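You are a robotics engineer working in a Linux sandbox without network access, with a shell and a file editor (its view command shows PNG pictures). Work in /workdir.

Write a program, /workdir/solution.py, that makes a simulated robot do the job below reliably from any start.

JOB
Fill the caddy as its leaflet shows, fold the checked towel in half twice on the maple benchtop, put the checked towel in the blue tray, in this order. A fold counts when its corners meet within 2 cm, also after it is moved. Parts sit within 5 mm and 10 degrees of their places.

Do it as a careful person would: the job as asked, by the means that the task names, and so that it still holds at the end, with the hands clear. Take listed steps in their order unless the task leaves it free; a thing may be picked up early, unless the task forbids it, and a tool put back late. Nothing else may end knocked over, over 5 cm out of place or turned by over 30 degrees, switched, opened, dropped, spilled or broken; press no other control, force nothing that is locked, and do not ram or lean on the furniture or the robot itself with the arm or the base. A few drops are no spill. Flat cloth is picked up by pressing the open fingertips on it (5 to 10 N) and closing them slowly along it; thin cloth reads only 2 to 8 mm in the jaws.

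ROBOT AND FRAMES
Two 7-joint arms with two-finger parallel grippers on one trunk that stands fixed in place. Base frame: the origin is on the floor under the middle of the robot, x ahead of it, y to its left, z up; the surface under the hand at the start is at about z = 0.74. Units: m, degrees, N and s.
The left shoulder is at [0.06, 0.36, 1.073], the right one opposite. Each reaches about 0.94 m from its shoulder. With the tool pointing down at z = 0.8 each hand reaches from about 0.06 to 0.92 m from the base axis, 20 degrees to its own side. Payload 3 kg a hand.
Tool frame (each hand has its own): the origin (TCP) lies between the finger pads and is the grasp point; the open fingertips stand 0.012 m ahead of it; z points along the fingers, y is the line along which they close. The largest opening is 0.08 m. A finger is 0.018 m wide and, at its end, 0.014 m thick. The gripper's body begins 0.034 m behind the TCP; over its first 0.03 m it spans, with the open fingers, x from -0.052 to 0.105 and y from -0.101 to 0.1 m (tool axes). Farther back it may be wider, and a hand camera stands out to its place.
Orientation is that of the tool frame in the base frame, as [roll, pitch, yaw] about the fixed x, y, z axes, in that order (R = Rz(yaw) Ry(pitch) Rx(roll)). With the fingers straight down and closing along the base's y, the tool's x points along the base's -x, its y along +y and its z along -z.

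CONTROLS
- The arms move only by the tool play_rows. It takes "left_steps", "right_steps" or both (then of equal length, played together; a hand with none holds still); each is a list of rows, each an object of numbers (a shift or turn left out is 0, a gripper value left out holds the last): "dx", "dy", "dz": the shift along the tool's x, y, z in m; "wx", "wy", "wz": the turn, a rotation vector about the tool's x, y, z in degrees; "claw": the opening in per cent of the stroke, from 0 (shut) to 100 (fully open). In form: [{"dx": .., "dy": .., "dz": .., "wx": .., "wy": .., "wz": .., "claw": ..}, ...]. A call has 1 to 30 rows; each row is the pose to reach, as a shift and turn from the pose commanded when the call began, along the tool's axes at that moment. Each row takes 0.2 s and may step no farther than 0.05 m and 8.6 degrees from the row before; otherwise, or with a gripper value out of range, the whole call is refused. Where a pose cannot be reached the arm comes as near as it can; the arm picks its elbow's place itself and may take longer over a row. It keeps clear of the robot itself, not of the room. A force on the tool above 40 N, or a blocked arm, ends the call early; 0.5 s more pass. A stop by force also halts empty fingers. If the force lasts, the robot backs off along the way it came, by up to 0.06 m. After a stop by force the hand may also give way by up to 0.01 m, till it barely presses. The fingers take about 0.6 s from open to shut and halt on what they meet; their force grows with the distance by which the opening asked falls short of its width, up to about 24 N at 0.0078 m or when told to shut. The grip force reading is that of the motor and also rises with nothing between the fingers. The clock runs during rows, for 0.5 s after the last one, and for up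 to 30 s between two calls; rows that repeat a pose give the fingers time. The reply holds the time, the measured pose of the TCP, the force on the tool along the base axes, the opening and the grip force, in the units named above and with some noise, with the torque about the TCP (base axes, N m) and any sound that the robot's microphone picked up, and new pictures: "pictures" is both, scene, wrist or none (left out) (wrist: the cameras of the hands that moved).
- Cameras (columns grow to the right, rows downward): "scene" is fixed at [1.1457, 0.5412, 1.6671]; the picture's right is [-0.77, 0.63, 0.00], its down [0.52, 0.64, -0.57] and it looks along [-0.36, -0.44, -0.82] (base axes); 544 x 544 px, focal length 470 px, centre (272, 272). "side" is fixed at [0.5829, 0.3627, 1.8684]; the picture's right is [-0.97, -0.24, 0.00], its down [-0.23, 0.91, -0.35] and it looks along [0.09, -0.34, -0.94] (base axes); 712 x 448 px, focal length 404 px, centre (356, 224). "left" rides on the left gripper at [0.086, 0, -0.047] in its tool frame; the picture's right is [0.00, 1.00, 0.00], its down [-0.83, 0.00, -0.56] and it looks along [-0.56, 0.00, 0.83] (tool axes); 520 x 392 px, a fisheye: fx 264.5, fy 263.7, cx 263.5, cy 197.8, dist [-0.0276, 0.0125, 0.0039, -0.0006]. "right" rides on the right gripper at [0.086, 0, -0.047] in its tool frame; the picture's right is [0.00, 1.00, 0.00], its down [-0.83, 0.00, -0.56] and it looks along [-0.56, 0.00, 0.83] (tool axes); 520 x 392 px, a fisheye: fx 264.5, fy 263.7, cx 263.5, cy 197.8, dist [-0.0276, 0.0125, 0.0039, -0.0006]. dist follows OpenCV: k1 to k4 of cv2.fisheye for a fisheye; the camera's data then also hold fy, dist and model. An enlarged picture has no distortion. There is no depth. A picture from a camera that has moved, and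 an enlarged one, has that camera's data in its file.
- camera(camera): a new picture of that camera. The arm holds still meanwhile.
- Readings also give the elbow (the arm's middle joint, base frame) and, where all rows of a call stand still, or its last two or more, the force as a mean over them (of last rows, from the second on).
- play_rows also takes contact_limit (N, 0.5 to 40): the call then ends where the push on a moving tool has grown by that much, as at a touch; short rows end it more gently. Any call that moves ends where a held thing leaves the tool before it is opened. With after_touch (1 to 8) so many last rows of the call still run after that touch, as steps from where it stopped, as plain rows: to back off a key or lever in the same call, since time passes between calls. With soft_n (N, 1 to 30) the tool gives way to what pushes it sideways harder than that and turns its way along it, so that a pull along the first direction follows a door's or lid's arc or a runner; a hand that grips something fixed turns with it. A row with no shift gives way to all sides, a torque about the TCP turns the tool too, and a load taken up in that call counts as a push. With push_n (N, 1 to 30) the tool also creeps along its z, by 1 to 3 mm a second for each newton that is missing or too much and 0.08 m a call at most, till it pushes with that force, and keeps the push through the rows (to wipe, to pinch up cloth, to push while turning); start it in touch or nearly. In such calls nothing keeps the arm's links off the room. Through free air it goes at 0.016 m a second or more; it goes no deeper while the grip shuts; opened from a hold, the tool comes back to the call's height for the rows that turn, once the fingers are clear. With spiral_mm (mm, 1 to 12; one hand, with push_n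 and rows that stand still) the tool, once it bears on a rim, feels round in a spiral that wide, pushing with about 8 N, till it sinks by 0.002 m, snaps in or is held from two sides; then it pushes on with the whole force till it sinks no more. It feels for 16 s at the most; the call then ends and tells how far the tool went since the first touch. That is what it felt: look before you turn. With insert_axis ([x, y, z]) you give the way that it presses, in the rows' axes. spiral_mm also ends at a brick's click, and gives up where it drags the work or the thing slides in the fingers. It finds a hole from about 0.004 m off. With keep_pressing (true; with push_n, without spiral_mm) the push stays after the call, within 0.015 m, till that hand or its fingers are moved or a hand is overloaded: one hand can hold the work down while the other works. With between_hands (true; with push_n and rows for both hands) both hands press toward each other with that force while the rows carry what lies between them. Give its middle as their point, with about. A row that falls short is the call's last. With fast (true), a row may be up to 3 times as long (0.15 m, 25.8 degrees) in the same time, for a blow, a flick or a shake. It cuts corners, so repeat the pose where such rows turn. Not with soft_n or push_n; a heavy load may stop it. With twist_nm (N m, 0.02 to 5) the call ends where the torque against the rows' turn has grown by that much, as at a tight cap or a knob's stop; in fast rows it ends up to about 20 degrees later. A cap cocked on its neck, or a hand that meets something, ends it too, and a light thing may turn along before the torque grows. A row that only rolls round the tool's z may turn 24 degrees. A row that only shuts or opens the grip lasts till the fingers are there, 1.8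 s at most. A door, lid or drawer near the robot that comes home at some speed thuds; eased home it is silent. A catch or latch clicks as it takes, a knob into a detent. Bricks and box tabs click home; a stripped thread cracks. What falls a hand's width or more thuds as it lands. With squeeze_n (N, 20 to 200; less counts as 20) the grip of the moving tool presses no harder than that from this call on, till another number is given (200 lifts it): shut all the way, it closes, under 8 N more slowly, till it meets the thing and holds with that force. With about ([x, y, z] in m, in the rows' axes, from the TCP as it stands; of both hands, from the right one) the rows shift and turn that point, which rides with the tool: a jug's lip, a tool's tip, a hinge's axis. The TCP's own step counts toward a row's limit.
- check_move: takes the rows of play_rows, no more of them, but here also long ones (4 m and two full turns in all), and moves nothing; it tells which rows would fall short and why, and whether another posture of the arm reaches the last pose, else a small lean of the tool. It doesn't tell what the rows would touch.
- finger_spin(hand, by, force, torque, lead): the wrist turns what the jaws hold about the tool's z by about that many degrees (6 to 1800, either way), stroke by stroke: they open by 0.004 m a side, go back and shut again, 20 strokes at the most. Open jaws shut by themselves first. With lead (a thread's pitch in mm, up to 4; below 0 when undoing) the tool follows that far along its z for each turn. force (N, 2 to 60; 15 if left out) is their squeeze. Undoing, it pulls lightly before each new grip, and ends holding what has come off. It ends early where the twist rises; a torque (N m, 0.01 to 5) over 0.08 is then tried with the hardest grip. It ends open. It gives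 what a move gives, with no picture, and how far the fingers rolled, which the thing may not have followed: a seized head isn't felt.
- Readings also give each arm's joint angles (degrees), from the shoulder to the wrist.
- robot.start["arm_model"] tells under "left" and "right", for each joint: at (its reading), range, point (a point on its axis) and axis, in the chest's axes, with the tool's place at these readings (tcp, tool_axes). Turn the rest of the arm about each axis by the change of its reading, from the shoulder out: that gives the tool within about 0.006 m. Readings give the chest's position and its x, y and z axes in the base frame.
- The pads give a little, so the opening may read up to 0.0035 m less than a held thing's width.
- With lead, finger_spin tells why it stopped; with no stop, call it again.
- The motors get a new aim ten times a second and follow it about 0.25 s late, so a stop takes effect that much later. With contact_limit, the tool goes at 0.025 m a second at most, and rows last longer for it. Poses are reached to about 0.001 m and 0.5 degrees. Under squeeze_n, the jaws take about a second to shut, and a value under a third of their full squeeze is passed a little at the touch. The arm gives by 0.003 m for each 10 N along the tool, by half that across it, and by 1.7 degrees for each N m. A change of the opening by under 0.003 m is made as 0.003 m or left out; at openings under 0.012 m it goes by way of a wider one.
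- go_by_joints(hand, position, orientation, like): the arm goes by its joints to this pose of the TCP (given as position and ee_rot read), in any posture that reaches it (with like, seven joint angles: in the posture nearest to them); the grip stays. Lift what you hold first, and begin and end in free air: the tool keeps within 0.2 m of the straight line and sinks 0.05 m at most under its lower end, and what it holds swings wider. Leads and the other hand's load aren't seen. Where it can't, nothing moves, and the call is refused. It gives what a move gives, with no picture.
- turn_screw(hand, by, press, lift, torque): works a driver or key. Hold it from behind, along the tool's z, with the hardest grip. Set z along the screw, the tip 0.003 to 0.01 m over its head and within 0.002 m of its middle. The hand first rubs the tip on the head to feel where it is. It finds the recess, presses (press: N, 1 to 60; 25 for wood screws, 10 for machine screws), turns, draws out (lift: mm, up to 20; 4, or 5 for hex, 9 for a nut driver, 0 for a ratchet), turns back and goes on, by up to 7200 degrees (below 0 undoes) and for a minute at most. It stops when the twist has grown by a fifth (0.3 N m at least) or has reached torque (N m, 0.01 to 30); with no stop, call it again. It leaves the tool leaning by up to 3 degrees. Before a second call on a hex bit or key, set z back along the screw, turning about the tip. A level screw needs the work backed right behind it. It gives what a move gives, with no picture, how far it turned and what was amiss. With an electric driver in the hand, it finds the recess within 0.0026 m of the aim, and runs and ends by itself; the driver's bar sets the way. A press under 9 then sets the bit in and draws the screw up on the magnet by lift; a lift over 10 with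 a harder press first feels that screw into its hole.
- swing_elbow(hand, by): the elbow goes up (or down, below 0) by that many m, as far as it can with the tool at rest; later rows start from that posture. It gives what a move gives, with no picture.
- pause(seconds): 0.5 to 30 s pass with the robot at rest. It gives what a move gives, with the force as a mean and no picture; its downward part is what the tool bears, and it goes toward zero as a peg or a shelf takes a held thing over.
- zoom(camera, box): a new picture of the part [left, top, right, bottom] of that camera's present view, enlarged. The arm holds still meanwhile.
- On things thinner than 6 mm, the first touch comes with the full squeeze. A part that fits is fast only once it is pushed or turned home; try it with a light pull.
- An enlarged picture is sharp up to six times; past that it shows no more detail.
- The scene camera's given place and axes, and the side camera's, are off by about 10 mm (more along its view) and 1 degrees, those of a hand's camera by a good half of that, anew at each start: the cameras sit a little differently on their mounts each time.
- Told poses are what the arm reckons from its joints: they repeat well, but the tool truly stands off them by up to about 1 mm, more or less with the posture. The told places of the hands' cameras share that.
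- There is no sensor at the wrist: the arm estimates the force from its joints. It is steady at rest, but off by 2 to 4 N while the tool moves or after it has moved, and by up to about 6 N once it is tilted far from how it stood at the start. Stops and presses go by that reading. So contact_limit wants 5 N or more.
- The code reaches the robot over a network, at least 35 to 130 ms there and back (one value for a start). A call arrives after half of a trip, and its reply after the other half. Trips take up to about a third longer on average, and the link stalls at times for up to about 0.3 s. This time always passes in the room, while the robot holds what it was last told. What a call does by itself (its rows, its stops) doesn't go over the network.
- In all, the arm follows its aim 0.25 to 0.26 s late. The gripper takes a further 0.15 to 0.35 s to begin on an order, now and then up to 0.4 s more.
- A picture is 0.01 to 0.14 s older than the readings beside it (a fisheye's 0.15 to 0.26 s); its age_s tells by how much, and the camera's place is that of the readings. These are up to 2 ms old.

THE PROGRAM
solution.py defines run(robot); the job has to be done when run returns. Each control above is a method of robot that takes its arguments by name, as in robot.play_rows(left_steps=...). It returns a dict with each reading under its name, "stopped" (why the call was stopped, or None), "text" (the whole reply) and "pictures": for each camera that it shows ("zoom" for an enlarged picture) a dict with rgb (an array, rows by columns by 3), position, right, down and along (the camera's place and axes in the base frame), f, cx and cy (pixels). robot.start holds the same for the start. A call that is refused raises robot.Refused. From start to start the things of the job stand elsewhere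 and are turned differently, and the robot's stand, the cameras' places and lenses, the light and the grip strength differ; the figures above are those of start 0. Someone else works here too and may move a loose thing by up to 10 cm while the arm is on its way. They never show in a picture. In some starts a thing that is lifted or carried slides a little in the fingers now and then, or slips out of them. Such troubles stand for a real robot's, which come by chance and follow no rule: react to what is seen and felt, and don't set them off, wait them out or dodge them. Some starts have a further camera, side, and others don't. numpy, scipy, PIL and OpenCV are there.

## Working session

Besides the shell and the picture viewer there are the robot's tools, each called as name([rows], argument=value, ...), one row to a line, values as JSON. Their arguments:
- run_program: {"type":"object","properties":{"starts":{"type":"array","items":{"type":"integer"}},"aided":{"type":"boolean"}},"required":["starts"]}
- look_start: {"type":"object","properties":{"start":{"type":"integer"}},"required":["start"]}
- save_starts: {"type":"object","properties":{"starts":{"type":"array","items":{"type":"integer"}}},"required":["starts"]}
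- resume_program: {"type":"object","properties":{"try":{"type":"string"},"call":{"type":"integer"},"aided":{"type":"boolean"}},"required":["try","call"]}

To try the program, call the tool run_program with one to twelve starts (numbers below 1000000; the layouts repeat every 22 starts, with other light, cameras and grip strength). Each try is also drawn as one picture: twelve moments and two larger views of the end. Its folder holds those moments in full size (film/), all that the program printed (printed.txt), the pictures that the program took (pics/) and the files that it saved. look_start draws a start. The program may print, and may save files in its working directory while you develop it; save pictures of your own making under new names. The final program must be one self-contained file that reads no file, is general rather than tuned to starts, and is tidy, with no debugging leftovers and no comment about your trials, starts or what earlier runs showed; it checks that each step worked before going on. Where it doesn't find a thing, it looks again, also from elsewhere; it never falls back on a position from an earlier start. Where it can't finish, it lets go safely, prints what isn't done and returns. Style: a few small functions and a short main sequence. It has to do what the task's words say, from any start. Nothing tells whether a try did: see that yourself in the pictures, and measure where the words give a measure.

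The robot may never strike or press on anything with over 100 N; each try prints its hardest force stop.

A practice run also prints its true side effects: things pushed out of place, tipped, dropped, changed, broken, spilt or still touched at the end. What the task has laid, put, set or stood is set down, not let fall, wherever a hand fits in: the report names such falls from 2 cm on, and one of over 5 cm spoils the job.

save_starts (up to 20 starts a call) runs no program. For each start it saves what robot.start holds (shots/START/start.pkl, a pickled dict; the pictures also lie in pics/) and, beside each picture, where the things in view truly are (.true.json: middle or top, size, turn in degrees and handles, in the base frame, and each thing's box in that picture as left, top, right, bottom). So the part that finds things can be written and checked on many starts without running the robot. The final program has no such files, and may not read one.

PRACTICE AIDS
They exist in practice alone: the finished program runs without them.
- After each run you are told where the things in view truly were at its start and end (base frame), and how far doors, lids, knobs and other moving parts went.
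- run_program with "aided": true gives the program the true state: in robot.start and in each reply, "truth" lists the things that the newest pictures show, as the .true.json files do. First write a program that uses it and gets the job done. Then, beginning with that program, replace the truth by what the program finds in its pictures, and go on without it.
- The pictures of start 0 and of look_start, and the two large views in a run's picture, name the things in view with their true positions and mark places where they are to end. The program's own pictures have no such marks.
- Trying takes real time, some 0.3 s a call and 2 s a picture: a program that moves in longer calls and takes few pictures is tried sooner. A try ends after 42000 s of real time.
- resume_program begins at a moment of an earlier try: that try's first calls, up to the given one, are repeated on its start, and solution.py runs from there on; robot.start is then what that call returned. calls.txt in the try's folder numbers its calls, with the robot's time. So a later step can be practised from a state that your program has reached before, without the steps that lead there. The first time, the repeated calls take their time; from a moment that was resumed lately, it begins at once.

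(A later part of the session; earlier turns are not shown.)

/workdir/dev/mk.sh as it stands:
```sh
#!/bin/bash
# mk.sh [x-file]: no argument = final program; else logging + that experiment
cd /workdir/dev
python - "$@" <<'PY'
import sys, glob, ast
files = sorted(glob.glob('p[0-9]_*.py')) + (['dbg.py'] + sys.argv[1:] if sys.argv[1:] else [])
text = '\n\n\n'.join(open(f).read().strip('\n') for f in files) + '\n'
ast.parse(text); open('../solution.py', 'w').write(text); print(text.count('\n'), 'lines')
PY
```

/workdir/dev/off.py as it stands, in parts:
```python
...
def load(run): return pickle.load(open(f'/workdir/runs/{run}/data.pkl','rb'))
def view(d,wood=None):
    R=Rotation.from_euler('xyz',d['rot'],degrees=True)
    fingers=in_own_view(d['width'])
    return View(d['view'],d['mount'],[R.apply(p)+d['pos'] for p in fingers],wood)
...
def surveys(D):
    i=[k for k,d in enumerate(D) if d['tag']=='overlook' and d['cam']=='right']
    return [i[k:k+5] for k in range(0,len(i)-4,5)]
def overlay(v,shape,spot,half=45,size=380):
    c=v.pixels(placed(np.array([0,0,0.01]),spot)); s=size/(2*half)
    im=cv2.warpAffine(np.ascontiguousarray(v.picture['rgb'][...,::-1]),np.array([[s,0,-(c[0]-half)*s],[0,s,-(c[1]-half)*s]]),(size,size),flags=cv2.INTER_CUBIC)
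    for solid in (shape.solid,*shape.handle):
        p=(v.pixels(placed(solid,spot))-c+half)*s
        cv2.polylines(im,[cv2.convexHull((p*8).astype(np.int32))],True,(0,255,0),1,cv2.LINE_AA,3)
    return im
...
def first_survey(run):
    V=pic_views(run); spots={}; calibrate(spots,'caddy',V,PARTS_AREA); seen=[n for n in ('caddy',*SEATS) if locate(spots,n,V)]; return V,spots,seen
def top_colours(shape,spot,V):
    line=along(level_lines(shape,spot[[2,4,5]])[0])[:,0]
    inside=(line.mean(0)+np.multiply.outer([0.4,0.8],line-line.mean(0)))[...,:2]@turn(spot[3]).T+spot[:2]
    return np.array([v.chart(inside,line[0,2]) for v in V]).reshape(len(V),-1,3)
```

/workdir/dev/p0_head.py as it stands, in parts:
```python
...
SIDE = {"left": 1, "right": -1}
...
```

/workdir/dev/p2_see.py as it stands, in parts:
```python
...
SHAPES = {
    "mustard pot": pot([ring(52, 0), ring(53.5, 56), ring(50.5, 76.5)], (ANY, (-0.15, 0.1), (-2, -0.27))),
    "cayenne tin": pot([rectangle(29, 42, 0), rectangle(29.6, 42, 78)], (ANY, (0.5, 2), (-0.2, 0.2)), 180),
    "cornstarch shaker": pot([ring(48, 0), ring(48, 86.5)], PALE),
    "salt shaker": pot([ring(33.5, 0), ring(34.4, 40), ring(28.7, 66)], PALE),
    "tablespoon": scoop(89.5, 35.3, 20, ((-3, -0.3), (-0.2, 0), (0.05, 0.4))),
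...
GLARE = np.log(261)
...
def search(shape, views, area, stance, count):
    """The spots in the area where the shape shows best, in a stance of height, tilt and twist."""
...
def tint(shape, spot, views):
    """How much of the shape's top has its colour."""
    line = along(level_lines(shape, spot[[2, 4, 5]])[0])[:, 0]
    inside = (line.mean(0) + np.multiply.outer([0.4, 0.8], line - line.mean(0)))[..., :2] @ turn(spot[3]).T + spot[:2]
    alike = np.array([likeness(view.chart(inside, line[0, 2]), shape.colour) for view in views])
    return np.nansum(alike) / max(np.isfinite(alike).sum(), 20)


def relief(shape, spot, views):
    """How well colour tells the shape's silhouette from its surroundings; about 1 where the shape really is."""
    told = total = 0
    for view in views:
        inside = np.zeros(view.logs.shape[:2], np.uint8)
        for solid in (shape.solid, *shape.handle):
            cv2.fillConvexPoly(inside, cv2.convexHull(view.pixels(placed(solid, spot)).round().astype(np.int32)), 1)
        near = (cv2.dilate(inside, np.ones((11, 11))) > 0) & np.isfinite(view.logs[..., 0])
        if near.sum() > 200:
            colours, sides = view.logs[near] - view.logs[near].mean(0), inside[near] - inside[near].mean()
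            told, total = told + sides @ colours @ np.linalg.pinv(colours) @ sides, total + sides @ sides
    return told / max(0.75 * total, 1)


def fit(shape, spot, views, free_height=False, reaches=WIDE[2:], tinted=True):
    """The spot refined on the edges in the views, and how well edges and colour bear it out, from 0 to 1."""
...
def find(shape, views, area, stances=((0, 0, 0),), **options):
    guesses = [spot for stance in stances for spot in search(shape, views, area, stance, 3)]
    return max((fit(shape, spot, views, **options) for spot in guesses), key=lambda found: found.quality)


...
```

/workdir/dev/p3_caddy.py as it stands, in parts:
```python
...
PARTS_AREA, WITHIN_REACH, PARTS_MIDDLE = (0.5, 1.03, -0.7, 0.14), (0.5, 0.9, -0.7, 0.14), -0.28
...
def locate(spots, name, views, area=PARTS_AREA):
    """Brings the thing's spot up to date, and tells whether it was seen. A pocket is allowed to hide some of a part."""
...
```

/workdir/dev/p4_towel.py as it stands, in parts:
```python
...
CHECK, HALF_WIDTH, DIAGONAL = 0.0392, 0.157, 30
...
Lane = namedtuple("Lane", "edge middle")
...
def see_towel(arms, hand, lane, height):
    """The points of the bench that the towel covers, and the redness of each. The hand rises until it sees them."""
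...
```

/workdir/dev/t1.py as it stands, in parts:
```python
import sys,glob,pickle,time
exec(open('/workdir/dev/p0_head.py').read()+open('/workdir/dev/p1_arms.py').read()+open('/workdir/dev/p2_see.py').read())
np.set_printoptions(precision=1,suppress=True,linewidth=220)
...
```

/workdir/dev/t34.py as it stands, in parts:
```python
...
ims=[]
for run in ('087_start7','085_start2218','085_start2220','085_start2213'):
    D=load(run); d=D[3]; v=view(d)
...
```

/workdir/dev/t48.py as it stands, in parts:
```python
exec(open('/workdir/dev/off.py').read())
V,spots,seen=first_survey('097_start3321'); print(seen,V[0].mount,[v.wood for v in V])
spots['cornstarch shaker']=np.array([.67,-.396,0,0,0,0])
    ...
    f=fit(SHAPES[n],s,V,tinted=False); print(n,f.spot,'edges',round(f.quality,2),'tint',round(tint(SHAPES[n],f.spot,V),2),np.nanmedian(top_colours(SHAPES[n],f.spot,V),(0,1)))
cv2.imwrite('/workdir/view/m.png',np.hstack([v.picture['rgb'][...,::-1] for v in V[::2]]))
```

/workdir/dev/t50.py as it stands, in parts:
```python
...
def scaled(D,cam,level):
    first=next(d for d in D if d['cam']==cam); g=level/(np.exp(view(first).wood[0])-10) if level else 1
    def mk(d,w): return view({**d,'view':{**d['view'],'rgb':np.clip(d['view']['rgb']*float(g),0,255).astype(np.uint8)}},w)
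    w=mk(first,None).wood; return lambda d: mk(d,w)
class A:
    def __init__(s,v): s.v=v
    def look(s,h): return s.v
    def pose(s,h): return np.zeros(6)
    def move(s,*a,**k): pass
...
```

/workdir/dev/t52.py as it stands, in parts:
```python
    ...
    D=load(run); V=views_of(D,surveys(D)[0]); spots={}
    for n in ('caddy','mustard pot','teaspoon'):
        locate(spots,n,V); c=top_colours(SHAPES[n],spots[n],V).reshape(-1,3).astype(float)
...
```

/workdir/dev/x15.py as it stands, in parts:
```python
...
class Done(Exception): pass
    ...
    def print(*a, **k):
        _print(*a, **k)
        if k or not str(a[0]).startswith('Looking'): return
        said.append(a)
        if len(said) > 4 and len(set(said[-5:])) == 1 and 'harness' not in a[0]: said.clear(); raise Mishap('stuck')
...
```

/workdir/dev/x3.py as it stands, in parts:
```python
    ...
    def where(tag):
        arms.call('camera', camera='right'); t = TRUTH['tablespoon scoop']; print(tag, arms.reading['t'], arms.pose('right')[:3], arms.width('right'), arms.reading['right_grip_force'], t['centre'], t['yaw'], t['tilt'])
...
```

```bash
cd /workdir && cat > dev/t53.py <<'EOF'
src=open('/workdir/dev/t50.py').read().split("class A:")[0]; exec(src)
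sh=SHAPES['teaspoon']
def rep(tag,spot,V):
    f=fit(sh,spot,V,tinted=False); print(tag,f.spot,'edges',round(f.quality,2),'tint',round(tint(sh,f.spot,V),2),'relief',round(relief(sh,f.spot,V),2),np.nanpercentile(top_colours(sh,f.spot,V).astype(float),[25,75],(0,1)).T.round(2).tolist()); return f.spot
D=load('085_start2213'); spots={}; ims=[]
for level in (0,230,262):
    mk=scaled(D,'right',level); V=[mk(D[i]) for i in surveys(D)[0]]
    if not level: locate(spots,'caddy',V); locate(spots,'teaspoon',V)
    s=rep(level,spots['teaspoon'],V); ims.append(np.hstack([overlay(v,sh,s,size=300) for v in V]))
V,spots,seen=first_survey('097_start3321')
for g in search(sh,V,(0.55,0.68,-0.22,-0.07),(0,0,0),1): s=rep('3321',g,V)
ims.append(np.hstack([overlay(v,sh,s,size=300) for v in V]))
cv2.imwrite('/workdir/view/m.png',np.vstack([ims[0],ims[2],ims[3]]))
EOF
python dev/t53.py
```

```text
0 [  0.624  -0.09    0.    298.565   0.      0.   ] edges 0.75 tint 0.94 relief 1.09 [[-1.04, -0.76], [0.36, 0.5], [-0.47, -0.16]]
230 [  0.624  -0.09    0.    298.456   0.      0.   ] edges 0.66 tint 0.96 relief 0.68 [[-1.06, -0.76], [0.4, 0.55], [-0.57, -0.18]]
262 [  0.624  -0.09    0.    298.089   0.      0.   ] edges 0.59 tint 0.96 relief 0.53 [[-0.98, -0.7], [0.4, 0.55], [-0.58, -0.19]]
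3321 [  0.639  -0.154   0.    269.445   0.      0.   ] edges 0.63 tint 0.82 relief 0.46 [[-0.97, -0.64], [0.35, 0.5], [-0.45, -0.09]]
```

View /workdir/view/m.png

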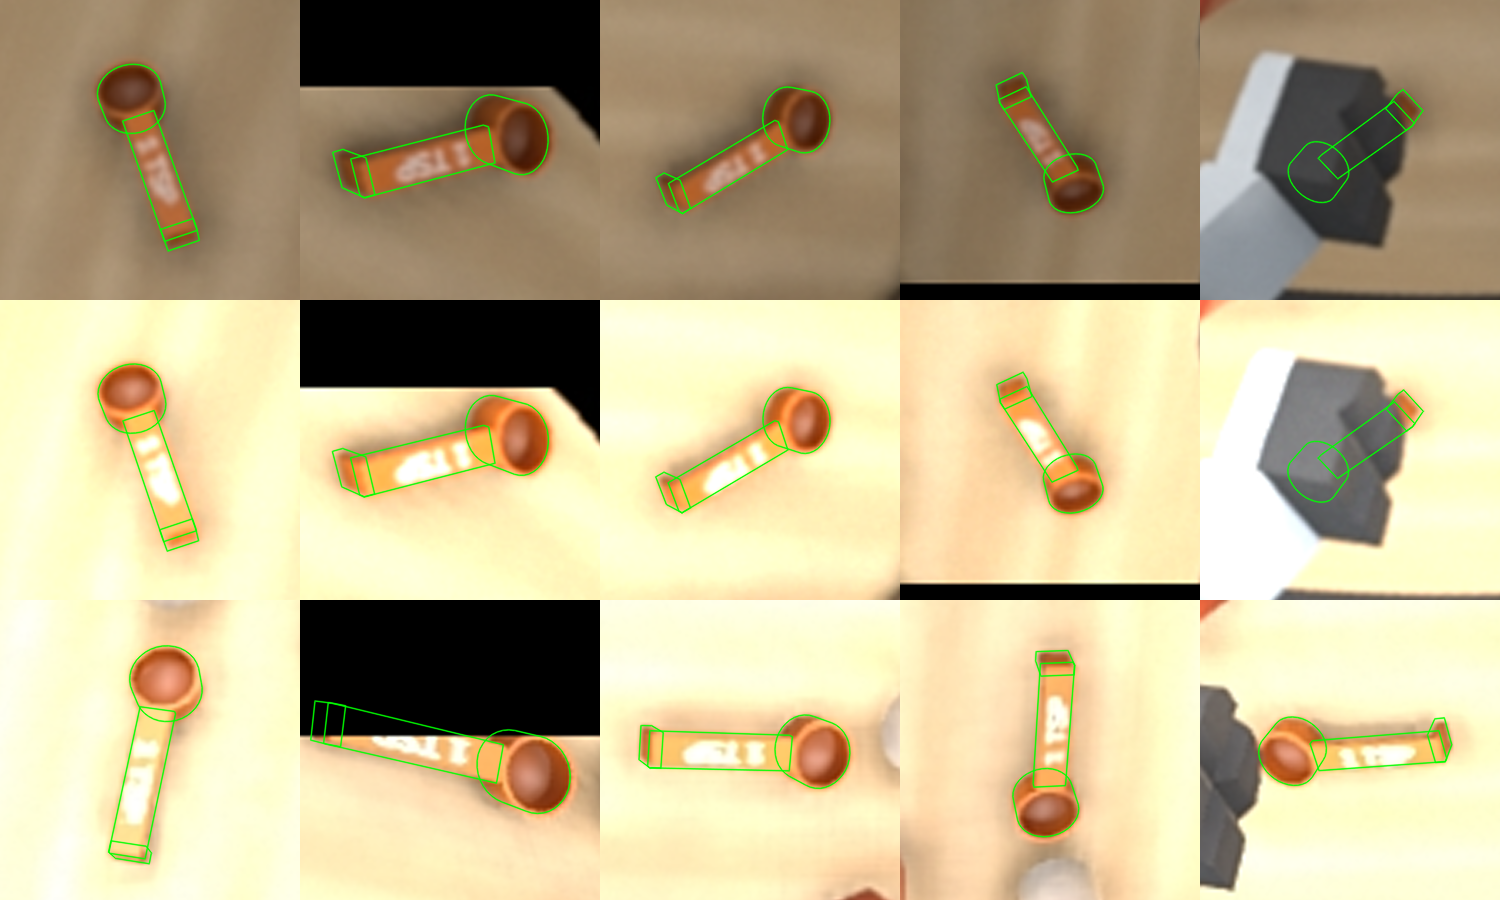

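```bash
cd /workdir && python - <<'EOF'
p='/workdir/dev/p2_see.py'; s=open(p).read()
old='''            colours, sides = view.logs[near] - view.logs[near].mean(0), inside[near] - inside[near].mean()
'''
new='''            colours, sides = unprinted(view.logs)[near], inside[near] - inside[near].mean()
            colours -= colours.mean(0)
'''
assert old in s
s=s.replace(old,new).replace('''def relief(shape''','''def unprinted(logs):
    """The picture without its small overexposed marks, which cannot be told from overexposed wood."""
    opened = cv2.morphologyEx(np.nan_to_num(logs, nan=GLARE), cv2.MORPH_OPEN, np.ones((7, 7)))
    return np.where(logs[..., :1] > GLARE, opened, logs)


def relief(shape''')
open(p,'w').write(s)
EOF
cat >> dev/t53.py <<'EOF'
for g in search(sh,V,PARTS_AREA,(0,0,0),10): t=time.time(); print(g, fit(sh,g,V,True).quality, time.time()-t)
EOF
python dev/t53.py
```

```text
0 [  0.624  -0.09    0.    298.565   0.      0.   ] edges 0.75 tint 0.94 relief 1.09 [[-1.04, -0.76], [0.36, 0.5], [-0.47, -0.16]]
230 [  0.624  -0.09    0.    298.456   0.      0.   ] edges 0.66 tint 0.96 relief 0.94 [[-1.06, -0.76], [0.4, 0.55], [-0.57, -0.18]]
262 [  0.624  -0.09    0.    298.089   0.      0.   ] edges 0.59 tint 0.96 relief 0.77 [[-0.98, -0.7], [0.4, 0.55], [-0.58, -0.19]]
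3321 [  0.639  -0.154   0.    269.445   0.      0.   ] edges 0.63 tint 0.82 relief 0.61 [[-0.97, -0.64], [0.35, 0.5], [-0.45, -0.09]]
[ 0.734 -0.09   0.    48.     0.     0.   ] 0.031592375959925416 0.12039017677307129
[  0.728  -0.076   0.    232.      0.      0.   ] 0.032081849127354636 0.11934947967529297
[ 0.718 -0.088  0.    72.     0.     0.   ] 0.03477264049938721 0.14431023597717285
[ 0.744 -0.078  0.    64.     0.     0.   ] 0.0479446196098916 0.13918185234069824
[  0.64   -0.154   0.    272.      0.      0.   ] 0.40762113031590613 0.10314321517944336
[ 0.712 -0.074  0.    80.     0.     0.   ] 0.03673859938406319 0.12995028495788574
[ 0.718 -0.104  0.    32.     0.     0.   ] 0.002143066274974473 0.20744085311889648
[  0.722  -0.062   0.    240.      0.      0.   ] 0.037593290760977206 0.15343236923217773
[  0.734  -0.106   0.    200.      0.      0.   ] 0.0039058113819694542 0.10649490356445312
[  0.742  -0.062   0.    232.      0.      0.   ] 0.008731311265983128 0.1369316577911377
```

```bash
cd /workdir && python - <<'EOF'
p='/workdir/dev/p2_see.py'; s=open(p).read()
old='''    guesses = [spot for stance in stances for spot in search(shape, views, area, stance, 3)]
'''
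new='''    guesses = [spot for stance in stances for spot in search(shape, views, area, stance, 10 if shape.handle else 4)]
'''
assert old in s
s=s.replace(old,new).replace('np.ones((7, 7)))\n    return np.where(logs','np.ones((9, 9)))\n    return np.where(logs')
open(p,'w').write(s)
EOF
python dev/t53.py | head -4; head runs/097_*/printed.txt | cut -c1-140 | uniq | grep -v '^$'; cat dev/fin.py; cat dev/x6.py; cat dev/dbg.py | head -60
```

```text
0 [  0.624  -0.09    0.    298.565   0.      0.   ] edges 0.75 tint 0.94 relief 1.09 [[-1.04, -0.76], [0.36, 0.5], [-0.47, -0.16]]
230 [  0.624  -0.09    0.    298.456   0.      0.   ] edges 0.66 tint 0.96 relief 0.9 [[-1.06, -0.76], [0.4, 0.55], [-0.57, -0.18]]
262 [  0.624  -0.09    0.    298.089   0.      0.   ] edges 0.59 tint 0.96 relief 0.8 [[-0.98, -0.7], [0.4, 0.55], [-0.58, -0.19]]
3321 [  0.639  -0.154   0.    269.445   0.      0.   ] edges 0.63 tint 0.82 relief 0.64 [[-0.97, -0.64], [0.35, 0.5], [-0.45, -0.09]]
==> runs/097_start3311/printed.txt <==
==> runs/097_start3312/printed.txt <==
Looking again: something has slipped out of the jaws.
==> runs/097_start3313/printed.txt <==
Looking again: something has slipped out of the jaws.
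Looking again: the tablespoon is not where it should be.
==> runs/097_start3314/printed.txt <==
==> runs/097_start3315/printed.txt <==
==> runs/097_start3316/printed.txt <==
==> runs/097_start3317/printed.txt <==
Looking again: the mustard pot is not where it should be.
==> runs/097_start3318/printed.txt <==
==> runs/097_start3319/printed.txt <==
==> runs/097_start3320/printed.txt <==
Looking again: something has slipped out of the jaws.
==> runs/097_start3321/printed.txt <==
Looking again: the caddy or the cornstarch shaker was not seen.
Looking again: the caddy or the mustard pot was not seen.
Looking again: the caddy or the cornstarch shaker was not seen.
Looking again: the caddy or the mustard pot was not seen.
Looking again: the caddy or the cornstarch shaker was not seen.
# end pictures of clean runs: caddy (last survey) and towel (last left picture)
import sys,glob,cv2,numpy as np
tiles=[]
for r in sorted(glob.glob(f'/workdir/runs/{sys.argv[1]}_*')):
    P=[p for p in sorted(glob.glob(r+'/pics/*.png')) if '/000_' not in p]
    k=next(i for i,p in enumerate(P) if p.endswith('left.png'))
    a=cv2.imread(P[k-1])[30:250,110:410]; b=cv2.resize(cv2.imread(P[-1])[0:300,80:440],(264,220),interpolation=cv2.INTER_AREA)
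    t=np.hstack([a,b]); cv2.putText(t,r.split('start')[-1],(3,16),0,.55,(255,0,0),2); tiles.append(t)
tiles+=[tiles[0]*0]*(-len(tiles)%3)
cv2.imwrite('/workdir/view/m.png',np.vstack([np.hstack(tiles[i:i+3]) for i in range(0,len(tiles),3)]))
for _n in ('spread', 'fold_forward', 'fold_sideways', 'take_stack', 'lay_in_tray'):
    trace(_n, lambda r, arms, *a: (snap(arms)[0], 'call', arms.n, arms.reading['t'], *spread_now(), corners_now()) if TRUTH else ('call', arms.n))
trace('fill_caddy', lambda r, arms, spots: ('call', arms.n, arms.reading['t'], spots['caddy'], arms.mounts['right'].round(5).tolist()))
trace('find_tray', lambda r, arms, spots: ('call', arms.n, spots['tray'], LASTQ, arms.mounts['left'].round(5).tolist()))
run = logged_run(run)
# ---------------- development logging ----------------
import pickle, time, functools
np.set_printoptions(precision=3, suppress=True, linewidth=200)
LOG, TRUTH, T0 = [], {}, time.time()
NAMES={'mustard pot':'wholegrain mustard pot','cayenne tin':'cayenne tin','cornstarch shaker':'cornstarch shaker','salt shaker':'small salt shaker','tablespoon':'tablespoon scoop','teaspoon':'teaspoon scoop','caddy':'seasoning caddy','tray':'blue tray'}
NOTE = open('note.txt', 'w')
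def note(*a):
    print(*a, file=NOTE, flush=True)
_call = Arms.call
def _logged(self, control, **k):
    import sys
    r = _call(self, control, **k)
    self.n = getattr(self, 'n', 0) + 1
    global ARMS; ARMS = self
    tr = r.get('truth') or []
    for t in (tr['things'] if isinstance(tr, dict) else tr): TRUTH[t['name']] = t
    who = []; f = sys._getframe(1)
    while f and len(who) < 6:
        if f.f_code.co_name not in ('wrapped', 'move', 'look', 'see_towel', 'front_corner', '<listcomp>', '<dictcomp>', '<genexpr>'): who.append(f.f_code.co_name)
        f = f.f_back
    if control == 'camera':
        h = k['camera']
        LOG.append(dict(n=self.n, tag=who[0], who=who, cam=h, view=r['pictures'][h], truth=dict(TRUTH), pos=self.reading[h+'_position'], rot=self.reading[h+'_ee_rot'], width=self.width(h), mount=self.mounts[h], reading={a: b for a, b in self.reading.items() if a not in ('pictures', 'truth', 'text')}))
        note(self.n, 'look', len(LOG) - 1, h, [w for w in who if w != 'lay_tail'][:2])
        if who[0] in ('fold_sideways', 'lay_in_tray'): note('   seen', len(LOG) - 1, corners_now())
    elif r.get('stopped') or 'spiral_mm' in k or 'push_n' in k:
        note(self.n, r['t'], who[:2], (r.get('stopped') or '')[:110], r['text'][:400] if 'spiral_mm' in k else '')
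    elif control == 'play_rows' and ('short' in r['text'] or 'reach' in r['text']): note(self.n, who[:2], 'TEXT', r['text'][:500])
    return r
Arms.call = _logged
_grip = Arms.grip
def _lg(self, hands, opening):
    _grip(self, hands, opening)
    if self.n > 100 or TOWEL_ONLY: note('   grip', opening, [self.width(h) for h in hands])
Arms.grip = _lg; TOWEL_ONLY = False
def trace(name, show):
    inner = globals()[name]
    def wrapped(*a, **k):
        try: r = inner(*a, **k)
        except Mishap as m:
            note('   !!', name, m); raise
        note('  ', name, *show(r, *a)); return r
    globals()[name] = wrapped
def versus(name, s):
    t = TRUTH.get(NAMES[name])
    if not t or s is None: return ''
    c = placed(np.array([0, 0, t['size'][2] / 2]), s)
    return 'err', ((c - t['centre']) * 1000).round(1).tolist(), round(wrap(s[3] - t['yaw'], SHAPES[name].symmetry), 1), t['tilt']
_fit = fit
def fit(*a, **k):
    global LASTQ
    r = _fit(*a, **k); LASTQ = round(r.quality, 2); return r
trace('locate', lambda r, spots, name, views, *a: (name, r, spots.get(name), round(_fit(SHAPES[name], spots[name], views).quality, 2) if name in spots else '', *versus(name, spots.get(name))))
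trace('confirm', lambda r, arms, name, spot: (name, LASTQ, ((r - spot)[:4] * [1000, 1000, 1000, 1]).round(1), *versus(name, r)))
trace('plan_move', lambda r, spots, name, *a: (name, gripping(spots[name], r.pick), gripping(r.goal, r.put)))
trace('lower', lambda r, arms, *a: (round(r * 1000, 1), arms.width('right')))
class Png:
    def __init__(s, rgb): s.b = cv2.imencode('.png', np.ascontiguousarray(rgb, dtype=np.uint8))[1]
    def __reduce__(s): return eval, ("__import__('cv2').imdecode(b, 1)", {'b': s.b})
def logged_run(job):
```

```bash
cd /workdir && awk 'length>120' dev/p[0-9]_*.py; dev/mk.sh x6.py; cat dev/sum2.sh
```

```text
1252 lines
#!/bin/bash
cd /workdir; for d in runs/$1_*; do echo "== $(basename $d) $(cat $d/printed.txt | tr '\n' ' ' | cut -c1-400)"; awk '/^   lower/{printf "%s ",$2} END{print ""}' $d/note.txt; grep -E '!!|False|spiral|left the tool' $d/note.txt | cut -c1-160; echo "tail looks: $(grep -c 'look.*left.*drag' $d/note.txt)"; grep -E "^   (fold_forward|fold_sideways|lay_in_tray) " $d/note.txt | sed 's/pairs//' | cut -c4-170; done
```

run_program(starts=[3321,20,24,5058,5019,5063])

```text
start 3321: the program ran to its end; ended at 394 s after 178 calls; force stops 0; side effects: none; picture: runs/103_start3321/film.png
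truly, at the start (base frame, m): seasoning caddy middle [0.855, -0.286, 0.753], turned -109.0 degrees; wholegrain mustard pot middle [0.699, -0.292, 0.778], turned -82.0 degrees; cayenne tin middle [0.721, -0.097, 0.779], turned -70.0 degrees; cornstarch shaker middle [0.67, -0.396, 0.783], turned -105.0 degrees; small salt shaker middle [0.631, -0.078, 0.774], turned -85.0 degrees; tablespoon scoop middle [0.594, -0.343, 0.75], turned -107.0 degrees; teaspoon scoop middle [0.64, -0.155, 0.748], turned -91.0 degrees; checked towel middle [0.767, 0.067, 0.745], its own corners [[0.588, 0.21, 0.744], [0.809, 0.107, 0.763], [0.916, -0.11, 0.741], [0.9, 0.208, 0.741]], 65% lying open; maple benchtop top [0.93, 0.0, 0.74], turned -90.0 degrees; linen tray top [0.832, 0.353, 0.744], turned -80.0 degrees
truly, at the end (base frame, m): seasoning caddy middle [0.856, -0.285, 0.753], turned -109.0 degrees; wholegrain mustard pot middle [0.913, -0.21, 0.784], turned -90.0 degrees; cayenne tin middle [0.893, -0.27, 0.785], turned -109.0 degrees; cornstarch shaker middle [0.873, -0.329, 0.789], turned -104.0 degrees; small salt shaker middle [0.851, -0.39, 0.78], turned -88.0 degrees; tablespoon scoop middle [0.838, -0.213, 0.756], turned -110.0 degrees; teaspoon scoop middle [0.798, -0.331, 0.754], turned -109.0 degrees; checked towel middle [0.686, 0.081, 0.747], its own corners [[0.705, -0.098, 0.742], [0.537, 0.084, 0.741], [0.671, 0.199, 0.752], [0.711, 0.215, 0.745]], 43% lying open; maple benchtop top [0.93, 0.0, 0.74], turned -90.0 degrees; linen tray top [0.832, 0.353, 0.744], turned -80.0 degrees; blue tray middle [0.832, 0.353, 0.75], turned -80.0 degrees
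Stopped: the towel has slipped out. Not done: fold the towel twice, put the towel in the tray.
real 641 sim 393.4

start 20: the program ran to its end; ended at 491 s after 229 calls; force stops 0; side effects: none; picture: runs/103_start20/film.png
truly, at the start (base frame, m): seasoning caddy middle [0.846, -0.279, 0.753], turned -103.0 degrees; wholegrain mustard pot middle [0.694, -0.291, 0.778], turned -109.0 degrees; cayenne tin middle [0.693, -0.035, 0.779], turned -69.0 degrees; cornstarch shaker middle [0.698, -0.424, 0.783], turned -87.0 degrees; small salt shaker middle [0.708, -0.211, 0.774], turned -90.0 degrees; tablespoon scoop middle [0.594, -0.325, 0.75], turned -93.0 degrees; teaspoon scoop middle [0.601, -0.104, 0.748], turned -114.0 degrees; checked towel middle [0.767, 0.067, 0.745], its own corners [[0.588, 0.21, 0.744], [0.809, 0.107, 0.763], [0.916, -0.11, 0.741], [0.9, 0.208, 0.741]], 65% lying open; maple benchtop top [0.93, 0.0, 0.74], turned -90.0 degrees; linen tray top [0.832, 0.39, 0.744], turned -110.0 degrees
truly, at the end (base frame, m): seasoning caddy middle [0.847, -0.278, 0.753], turned -104.0 degrees; wholegrain mustard pot middle [0.897, -0.198, 0.784], turned -112.0 degrees; cayenne tin middle [0.882, -0.26, 0.785], turned -104.0 degrees; cornstarch shaker middle [0.868, -0.321, 0.789], turned -91.0 degrees; small salt shaker middle [0.852, -0.382, 0.78], turned -94.0 degrees; tablespoon scoop middle [0.823, -0.207, 0.756], turned -103.0 degrees; teaspoon scoop middle [0.795, -0.33, 0.754], turned -103.0 degrees; checked towel middle [0.826, 0.398, 0.748], its own corners [[0.761, 0.502, 0.751], [0.766, 0.494, 0.749], [0.77, 0.499, 0.746], [0.766, 0.492, 0.745]], 27% lying open; maple benchtop top [0.93, 0.0, 0.74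], turned -90.0 degrees; linen tray top [0.832, 0.39, 0.744], turned -110.0 degrees; blue tray middle [0.832, 0.39, 0.75], turned -110.0 degrees
real 956 sim 490.7

start 24: the program ran to its end; ended at 494 s after 230 calls; force stops 0; side effects: none; picture: runs/103_start24/film.png
truly, at the start (base frame, m): seasoning caddy middle [0.846, -0.319, 0.753], turned -87.0 degrees; wholegrain mustard pot middle [0.698, -0.28, 0.778], turned -85.0 degrees; cayenne tin middle [0.778, -0.135, 0.779], turned -55.0 degrees; cornstarch shaker middle [0.716, -0.409, 0.783], turned -77.0 degrees; small salt shaker middle [0.7, -0.209, 0.774], turned -97.0 degrees; tablespoon scoop middle [0.637, -0.378, 0.75], turned -100.0 degrees; teaspoon scoop middle [0.608, -0.05, 0.748], turned -96.0 degrees; checked towel middle [0.767, 0.066, 0.745], its own corners [[0.588, 0.21, 0.744], [0.809, 0.107, 0.763], [0.916, -0.11, 0.741], [0.9, 0.207, 0.741]], 65% lying open; maple benchtop top [0.93, 0.0, 0.74], turned -90.0 degrees; linen tray top [0.789, 0.417, 0.744], turned -80.0 degrees
truly, at the end (base frame, m): seasoning caddy middle [0.846, -0.319, 0.753], turned -87.0 degrees; wholegrain mustard pot middle [0.873, -0.227, 0.784], turned -81.0 degrees; cayenne tin middle [0.876, -0.291, 0.785], turned -87.0 degrees; cornstarch shaker middle [0.878, -0.355, 0.789], turned -75.0 degrees; small salt shaker middle [0.881, -0.417, 0.78], turned -95.0 degrees; tablespoon scoop middle [0.805, -0.256, 0.756], turned -88.0 degrees; teaspoon scoop middle [0.809, -0.382, 0.754], turned -87.0 degrees; checked towel middle [0.779, 0.417, 0.748], its own corners [[0.673, 0.478, 0.75], [0.678, 0.472, 0.749], [0.68, 0.479, 0.746], [0.68, 0.471, 0.745]], 26% lying open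; maple benchtop top [0.93, 0.0, 0.74], turned -90.0 degrees; linen tray top [0.788, 0.417, 0.744], turned -80.0 degrees; blue tray middle [0.788, 0.417, 0.75], turned -80.0 degrees
real 996 sim 494.4

start 5058: the program ran to its end; ended at 462 s after 223 calls; force stops 0; side effects: none; picture: runs/103_start5058/film.png
truly, at the start (base frame, m): seasoning caddy middle [0.846, -0.279, 0.753], turned -103.0 degrees; wholegrain mustard pot middle [0.694, -0.291, 0.778], turned -109.0 degrees; cayenne tin middle [0.693, -0.035, 0.779], turned -69.0 degrees; cornstarch shaker middle [0.698, -0.424, 0.783], turned -87.0 degrees; small salt shaker middle [0.708, -0.211, 0.774], turned -90.0 degrees; tablespoon scoop middle [0.594, -0.325, 0.75], turned -93.0 degrees; teaspoon scoop middle [0.601, -0.104, 0.748], turned -114.0 degrees; checked towel middle [0.767, 0.067, 0.745], its own corners [[0.588, 0.21, 0.744], [0.809, 0.107, 0.763], [0.916, -0.11, 0.741], [0.9, 0.208, 0.741]], 65% lying open; maple benchtop top [0.93, 0.0, 0.74], turned -90.0 degrees; linen tray top [0.832, 0.39, 0.744], turned -110.0 degrees; blue tray middle [0.832, 0.39, 0.75], turned -110.0 degrees
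truly, at the end (base frame, m): seasoning caddy middle [0.846, -0.279, 0.753], turned -103.0 degrees; wholegrain mustard pot middle [0.896, -0.197, 0.784], turned -111.0 degrees; cayenne tin middle [0.88, -0.261, 0.785], turned -103.0 degrees; cornstarch shaker middle [0.868, -0.321, 0.789], turned -90.0 degrees; small salt shaker middle [0.852, -0.383, 0.78], turned -94.0 degrees; tablespoon scoop middle [0.823, -0.207, 0.756], turned -105.0 degrees; teaspoon scoop middle [0.792, -0.33, 0.754], turned -102.0 degrees; checked towel middle [0.827, 0.395, 0.748], its own corners [[0.758, 0.499, 0.749], [0.764, 0.491, 0.748], [0.771, 0.495, 0.746], [0.767, 0.488, 0.745]], 27% lying open; maple benchtop top [0.93, 0.0, 0.74], turned -90.0 degrees; linen tray top [0.832, 0.39, 0.744], turned -110.0 degrees; blue tray middle [0.832, 0.39, 0.75], turned -110.0 degrees
real 890 sim 462.0

start 5019: the program ran to its end; ended at 500 s after 228 calls; force stops 0; side effects: none; picture: runs/103_start5019/film.png
truly, at the start (base frame, m): seasoning caddy middle [0.837, -0.319, 0.753], turned -80.0 degrees; wholegrain mustard pot middle [0.697, -0.28, 0.778], turned -114.0 degrees; cayenne tin middle [0.709, -0.11, 0.779], turned -46.0 degrees; cornstarch shaker middle [0.671, -0.402, 0.783], turned -80.0 degrees; small salt shaker middle [0.681, -0.2, 0.774], turned -84.0 degrees; tablespoon scoop middle [0.606, -0.319, 0.75], turned -92.0 degrees; teaspoon scoop middle [0.603, -0.184, 0.748], turned -118.0 degrees; checked towel middle [0.767, 0.067, 0.745], its own corners [[0.588, 0.21, 0.744], [0.809, 0.107, 0.763], [0.916, -0.11, 0.741], [0.9, 0.208, 0.741]], 65% lying open; maple benchtop top [0.93, 0.0, 0.74], turned -90.0 degrees; linen tray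 top [0.817, 0.377, 0.744], turned -87.0 degrees; blue tray middle [0.817, 0.377, 0.75], turned -87.0 degrees
truly, at the end (base frame, m): seasoning caddy middle [0.836, -0.32, 0.753], turned -80.0 degrees; wholegrain mustard pot middle [0.851, -0.226, 0.784], turned -124.0 degrees; cayenne tin middle [0.861, -0.289, 0.785], turned -80.0 degrees; cornstarch shaker middle [0.872, -0.351, 0.789], turned -80.0 degrees; small salt shaker middle [0.882, -0.413, 0.78], turned -84.0 degrees; tablespoon scoop middle [0.788, -0.263, 0.756], turned -80.0 degrees; teaspoon scoop middle [0.809, -0.387, 0.754], turned -80.0 degrees; checked towel middle [0.81, 0.379, 0.748], its own corners [[0.709, 0.448, 0.752], [0.716, 0.445, 0.75], [0.718, 0.449, 0.746], [0.717, 0.443, 0.745]], 26% lying open; maple benchtop top [0.93, 0.0, 0.74], turned -90.0 degrees; linen tray top [0.817, 0.377, 0.744], turned -87.0 degrees; blue tray middle [0.817, 0.377, 0.75], turned -87.0 degrees
real 953 sim 499.5

start 5063: the program ran to its end; ended at 494 s after 230 calls; force stops 0; side effects: none; picture: runs/103_start5063/film.png
truly, at the start (base frame, m): seasoning caddy middle [0.837, -0.319, 0.753], turned -80.0 degrees; wholegrain mustard pot middle [0.697, -0.28, 0.778], turned -114.0 degrees; cayenne tin middle [0.709, -0.11, 0.779], turned -46.0 degrees; cornstarch shaker middle [0.671, -0.402, 0.783], turned -80.0 degrees; small salt shaker middle [0.681, -0.2, 0.774], turned -84.0 degrees; tablespoon scoop middle [0.606, -0.319, 0.75], turned -92.0 degrees; teaspoon scoop middle [0.603, -0.184, 0.748], turned -118.0 degrees; checked towel middle [0.767, 0.067, 0.745], its own corners [[0.588, 0.21, 0.744], [0.809, 0.107, 0.763], [0.916, -0.11, 0.741], [0.9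, 0.208, 0.741]], 65% lying open; maple benchtop top [0.93, 0.0, 0.74], turned -90.0 degrees; linen tray top [0.817, 0.377, 0.744], turned -87.0 degrees; blue tray middle [0.817, 0.377, 0.75], turned -87.0 degrees
truly, at the end (base frame, m): seasoning caddy middle [0.837, -0.319, 0.753], turned -80.0 degrees; wholegrain mustard pot middle [0.852, -0.225, 0.784], turned -124.0 degrees; cayenne tin middle [0.861, -0.289, 0.785], turned -80.0 degrees; cornstarch shaker middle [0.874, -0.349, 0.789], turned -79.0 degrees; small salt shaker middle [0.884, -0.412, 0.78], turned -83.0 degrees; tablespoon scoop middle [0.788, -0.263, 0.756], turned -80.0 degrees; teaspoon scoop middle [0.809, -0.388, 0.754], turned -79.0 degrees; checked towel middle [0.804, 0.385, 0.748], its own corners [[0.703, 0.451, 0.752], [0.709, 0.446, 0.75], [0.713, 0.455, 0.746], [0.712, 0.447, 0.745]], 27% lying open; maple benchtop top [0.93, 0.0, 0.74], turned -90.0 degrees; linen tray top [0.816, 0.377, 0.744], turned -87.0 degrees; blue tray middle [0.816, 0.377, 0.75], turned -87.0 degrees
real 970 sim 494.0
```

```bash
cd /workdir; sed -n '/fill_caddy call/,$p' runs/103_start3321/note.txt | cut -c1-200; sed -n '150,178p' runs/103_start3321/calls.txt | cut -c1-200
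```

```text
   fill_caddy call 113 255.8 [  0.855  -0.285   0.    251.214   0.      0.   ] [0.00077, 0.0019, 0.01486, -0.00672, 0.01135, 0.00423]
115 look 34 left ['overlook', 'find_tray']
117 look 35 left ['overlook', 'find_tray']
119 look 36 left ['overlook', 'find_tray']
121 look 37 left ['overlook', 'find_tray']
123 look 38 left ['overlook', 'find_tray']
   find_tray call 124 [0.834 0.354 0.    9.631 0.    0.   ] 0.88 [0.00098, 0.00507, 0.00661, -0.00058, 0.00618, 0.0058]
126 look 39 right ['free_lane', 'run']
   free_lane [0.53  0.039]
128 look 40 right ['pinch_corner', 'spread']
   outermost [589. 208.] 
   outermost [898. 199.] 
130 look 41 right ['pinch_corner', 'spread']
   outermost [590. 210.] 
   outermost [898. 199.] 
132 293.2 ['pinch', 'pinch_corner'] stopped in row 5 (right hand): the force on the tool changed by as much as was asked; the commanded pose now l 
133 297.3 ['pinch', 'pinch_corner']  
   pinch True [ 0.601  0.158  0.753 -2.045  0.     0.   ] 0.0106 0.7564
   draw 300.9 0.08 0.0071
137 look 42 left ['pinch_corner', 'spread']
   outermost [883. 241.] 
139 look 43 left ['pinch_corner', 'spread']
   outermost [879. 241.] 
141 312.7 ['pinch', 'pinch_corner'] stopped in row 5 (left hand): the force on the tool changed by as much as was asked; the commanded pose now li 
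142 322.6 ['pinch', 'pinch_corner']  
   pinch True [   0.877    0.187    0.753 -168.504  -18.       0.   ] 0.0023 0.7569
   draw 330.7 0.0023 0.0034
   draw 335.2 0.0023 0.0034
   draw 341.0 0.0023 0.0034
147 look 44 left ['drag', 'spread']
   front_corner [499.1 182. ] 
148 look 45 right ['drag', 'spread']
   front_corner [ 513.1 -128.8] 
   draw 346.8 0.0023 0.0034
150 look 46 left ['drag', 'spread']
   front_corner [506.3 188.6] 
151 look 47 right ['drag', 'spread']
   front_corner [ 514.4 -124.6] 
   draw 352.6 0.0023 0.0034
153 look 48 left ['drag', 'spread']
   front_corner [509.2 189.7] 
154 look 49 right ['drag', 'spread']
   front_corner [ 514.3 -123.6] 
   draw 355.9 0.0023 0.0034
   grip 0.04 [0.0403, 0.0404]
   spread call 158
160 look 50 left ['see_corner', 'fold_forward']
   front_corner [509.9 189.5] 
162 look 51 right ['see_corner', 'fold_forward']
   front_corner [ 515.5 -159.7] 
   grip 0.012 [0.0122, 0.012]
   grip 0 [0.0019, 0.0]
   !! draw the towel has slipped out
   !! fold_forward the towel has slipped out
   grip 0.04 [0.0398]
150 346.9 s camera
151 347.2 s camera
152 352.6 s play_rows
153 352.7 s camera
154 352.9 s camera
155 355.9 s play_rows
156 357.3 s play_rows
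157 358.9 s play_rows
158 360.9 s play_rows
159 364.3 s go_by_joints
160 364.4 s camera
161 367.4 s go_by_joints
162 367.5 s camera
163 369.6 s play_rows
164 371.3 s play_rows
165 373.1 s play_rows
166 374.8 s play_rows
167 375.8 s play_rows
168 377.2 s play_rows
169 380.2 s play_rows
170 381.1 s play_rows
171 381.9 s play_rows
172 384.5 s go_by_joints
173 386.8 s play_rows
174 388.2 s play_rows
175 389.3 s play_rows
176 391.8 s go_by_joints
177 392.6 s play_rows
178 393.4 s go_by_joints
```

View /workdir/runs/103_start3321/film.png

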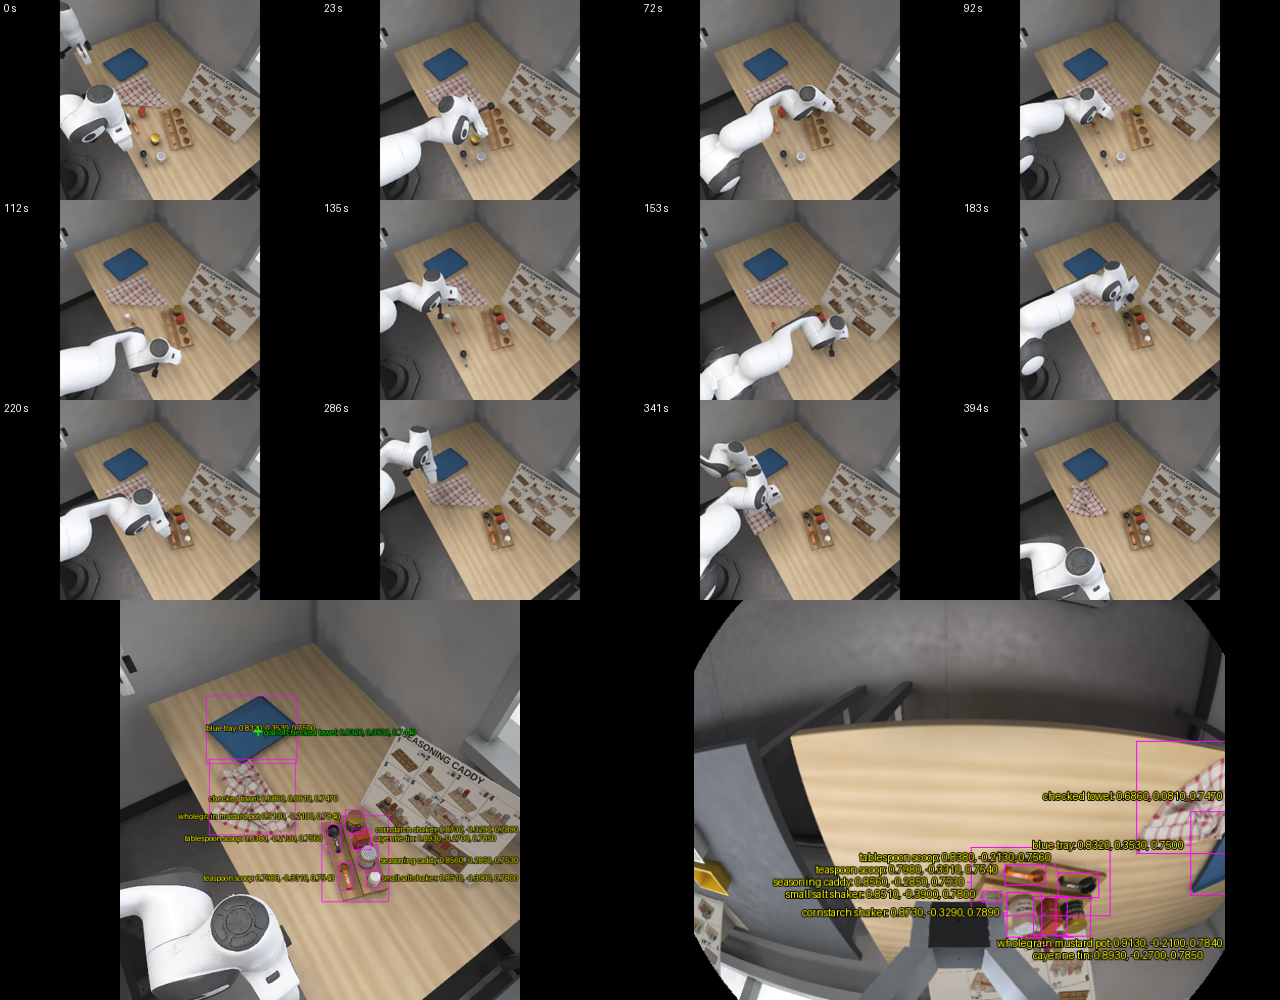

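```bash
cd /workdir && cat > dev/t54.py <<'EOF'
exec(open('/workdir/dev/off.py').read())
D=load(sys.argv[1]); ims=[D[int(i)]['view']['rgb'][...,::-1] for i in sys.argv[2:]]
cv2.imwrite('/workdir/view/m.png',np.hstack(ims))
EOF
python dev/t54.py 103_start3321 40 49 51
```

```text
(no output)
```

View /workdir/view/m.png

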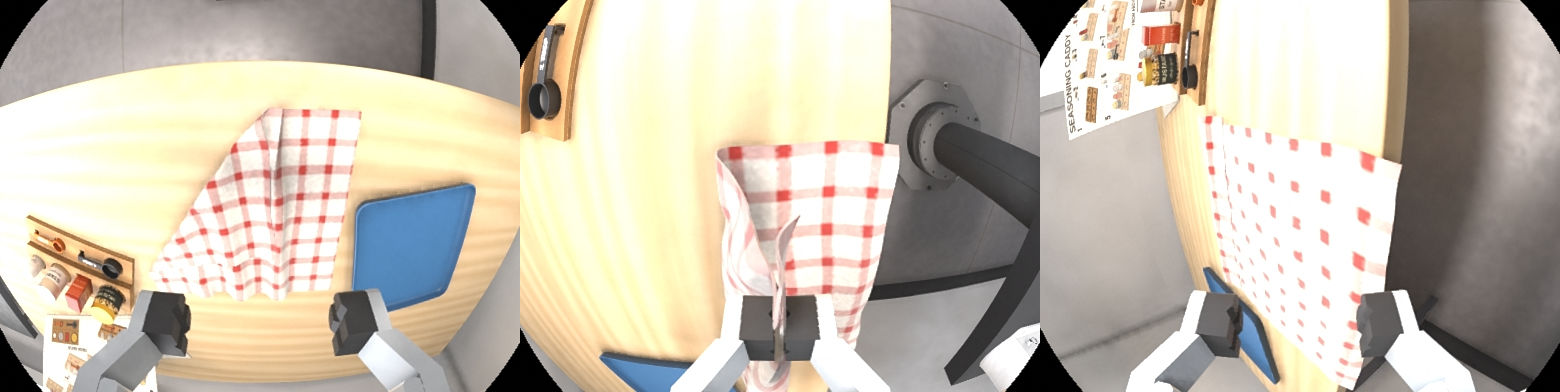

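```bash
cd /workdir && cat > dev/t55.py <<'EOF'
src=open('/workdir/dev/t50.py').read().split("def perceive")[0]; exec(src)
def job(run):
    D=load(run); mk={c:scaled(D,c,0) for c in SIDE}; lane=Lane(0.53,0.04); out={h:[] for h in SIDE}
    for d in D:
        if d['tag'] in('drag','see_corner'):
            h=d['cam']; hgt=0.002 if 'fold_sideways' not in d['who'] else 0.006
            p,r=see_towel(A(mk[h](d)),h,lane,hgt); near=p[:,0]<lane.edge+.005+2*CHECK
            x,o,r=p[near,0],SIDE[h]*p[near,1],r[near]; rows=np.unique(x)
            b=np.polyfit(rows,[o[x==w].max() for w in rows],1)
            out[h].append(d['tag'][0]+str(int(round(1000*np.sort((np.polyval(b,x)-o)[r>0.3])[10]))))
    return run+'\n  L '+' '.join(out['left'])+'\n  R '+' '.join(out['right'])
if __name__=='__main__':
    for o in Pool(2).map(job,[os.path.basename(r) for a in sys.argv[1:] for r in sorted(glob.glob(f'/workdir/runs/{a}_*'))[:6]]): print(o)
EOF
python dev/t55.py 103
```

```text
103_start20
  L d29 d29 s30 d29 d29 d29 d29 d29 s30 s3
  R d1 d1 s1 d1 d1 d1 d1 d1 s1
103_start24
  L d29 d29 d29 d29 d29 s29 d29 d29 s30 s4
  R d1 d1 d1 d1 d1 s0 d1 d1 s1
103_start3321
  L d29 d30 d29 s29
  R d1 d1 d1 s39
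103_start5019
  L d30 d29 d29 s29 d29 d29 d29 s30 s1
  R d1 d1 d0 s0 d1 d1 d1 s1
103_start5058
  L d30 d30 d29 s30 d29 d29 s30 s2
  R d1 d1 d1 s0 d1 d1 s1
103_start5063
  L d29 d29 s29 d28 d28 d28 d29 d28 s30 s4
  R d1 d1 s0 d1 d1 d1 d1 d1 s2
```

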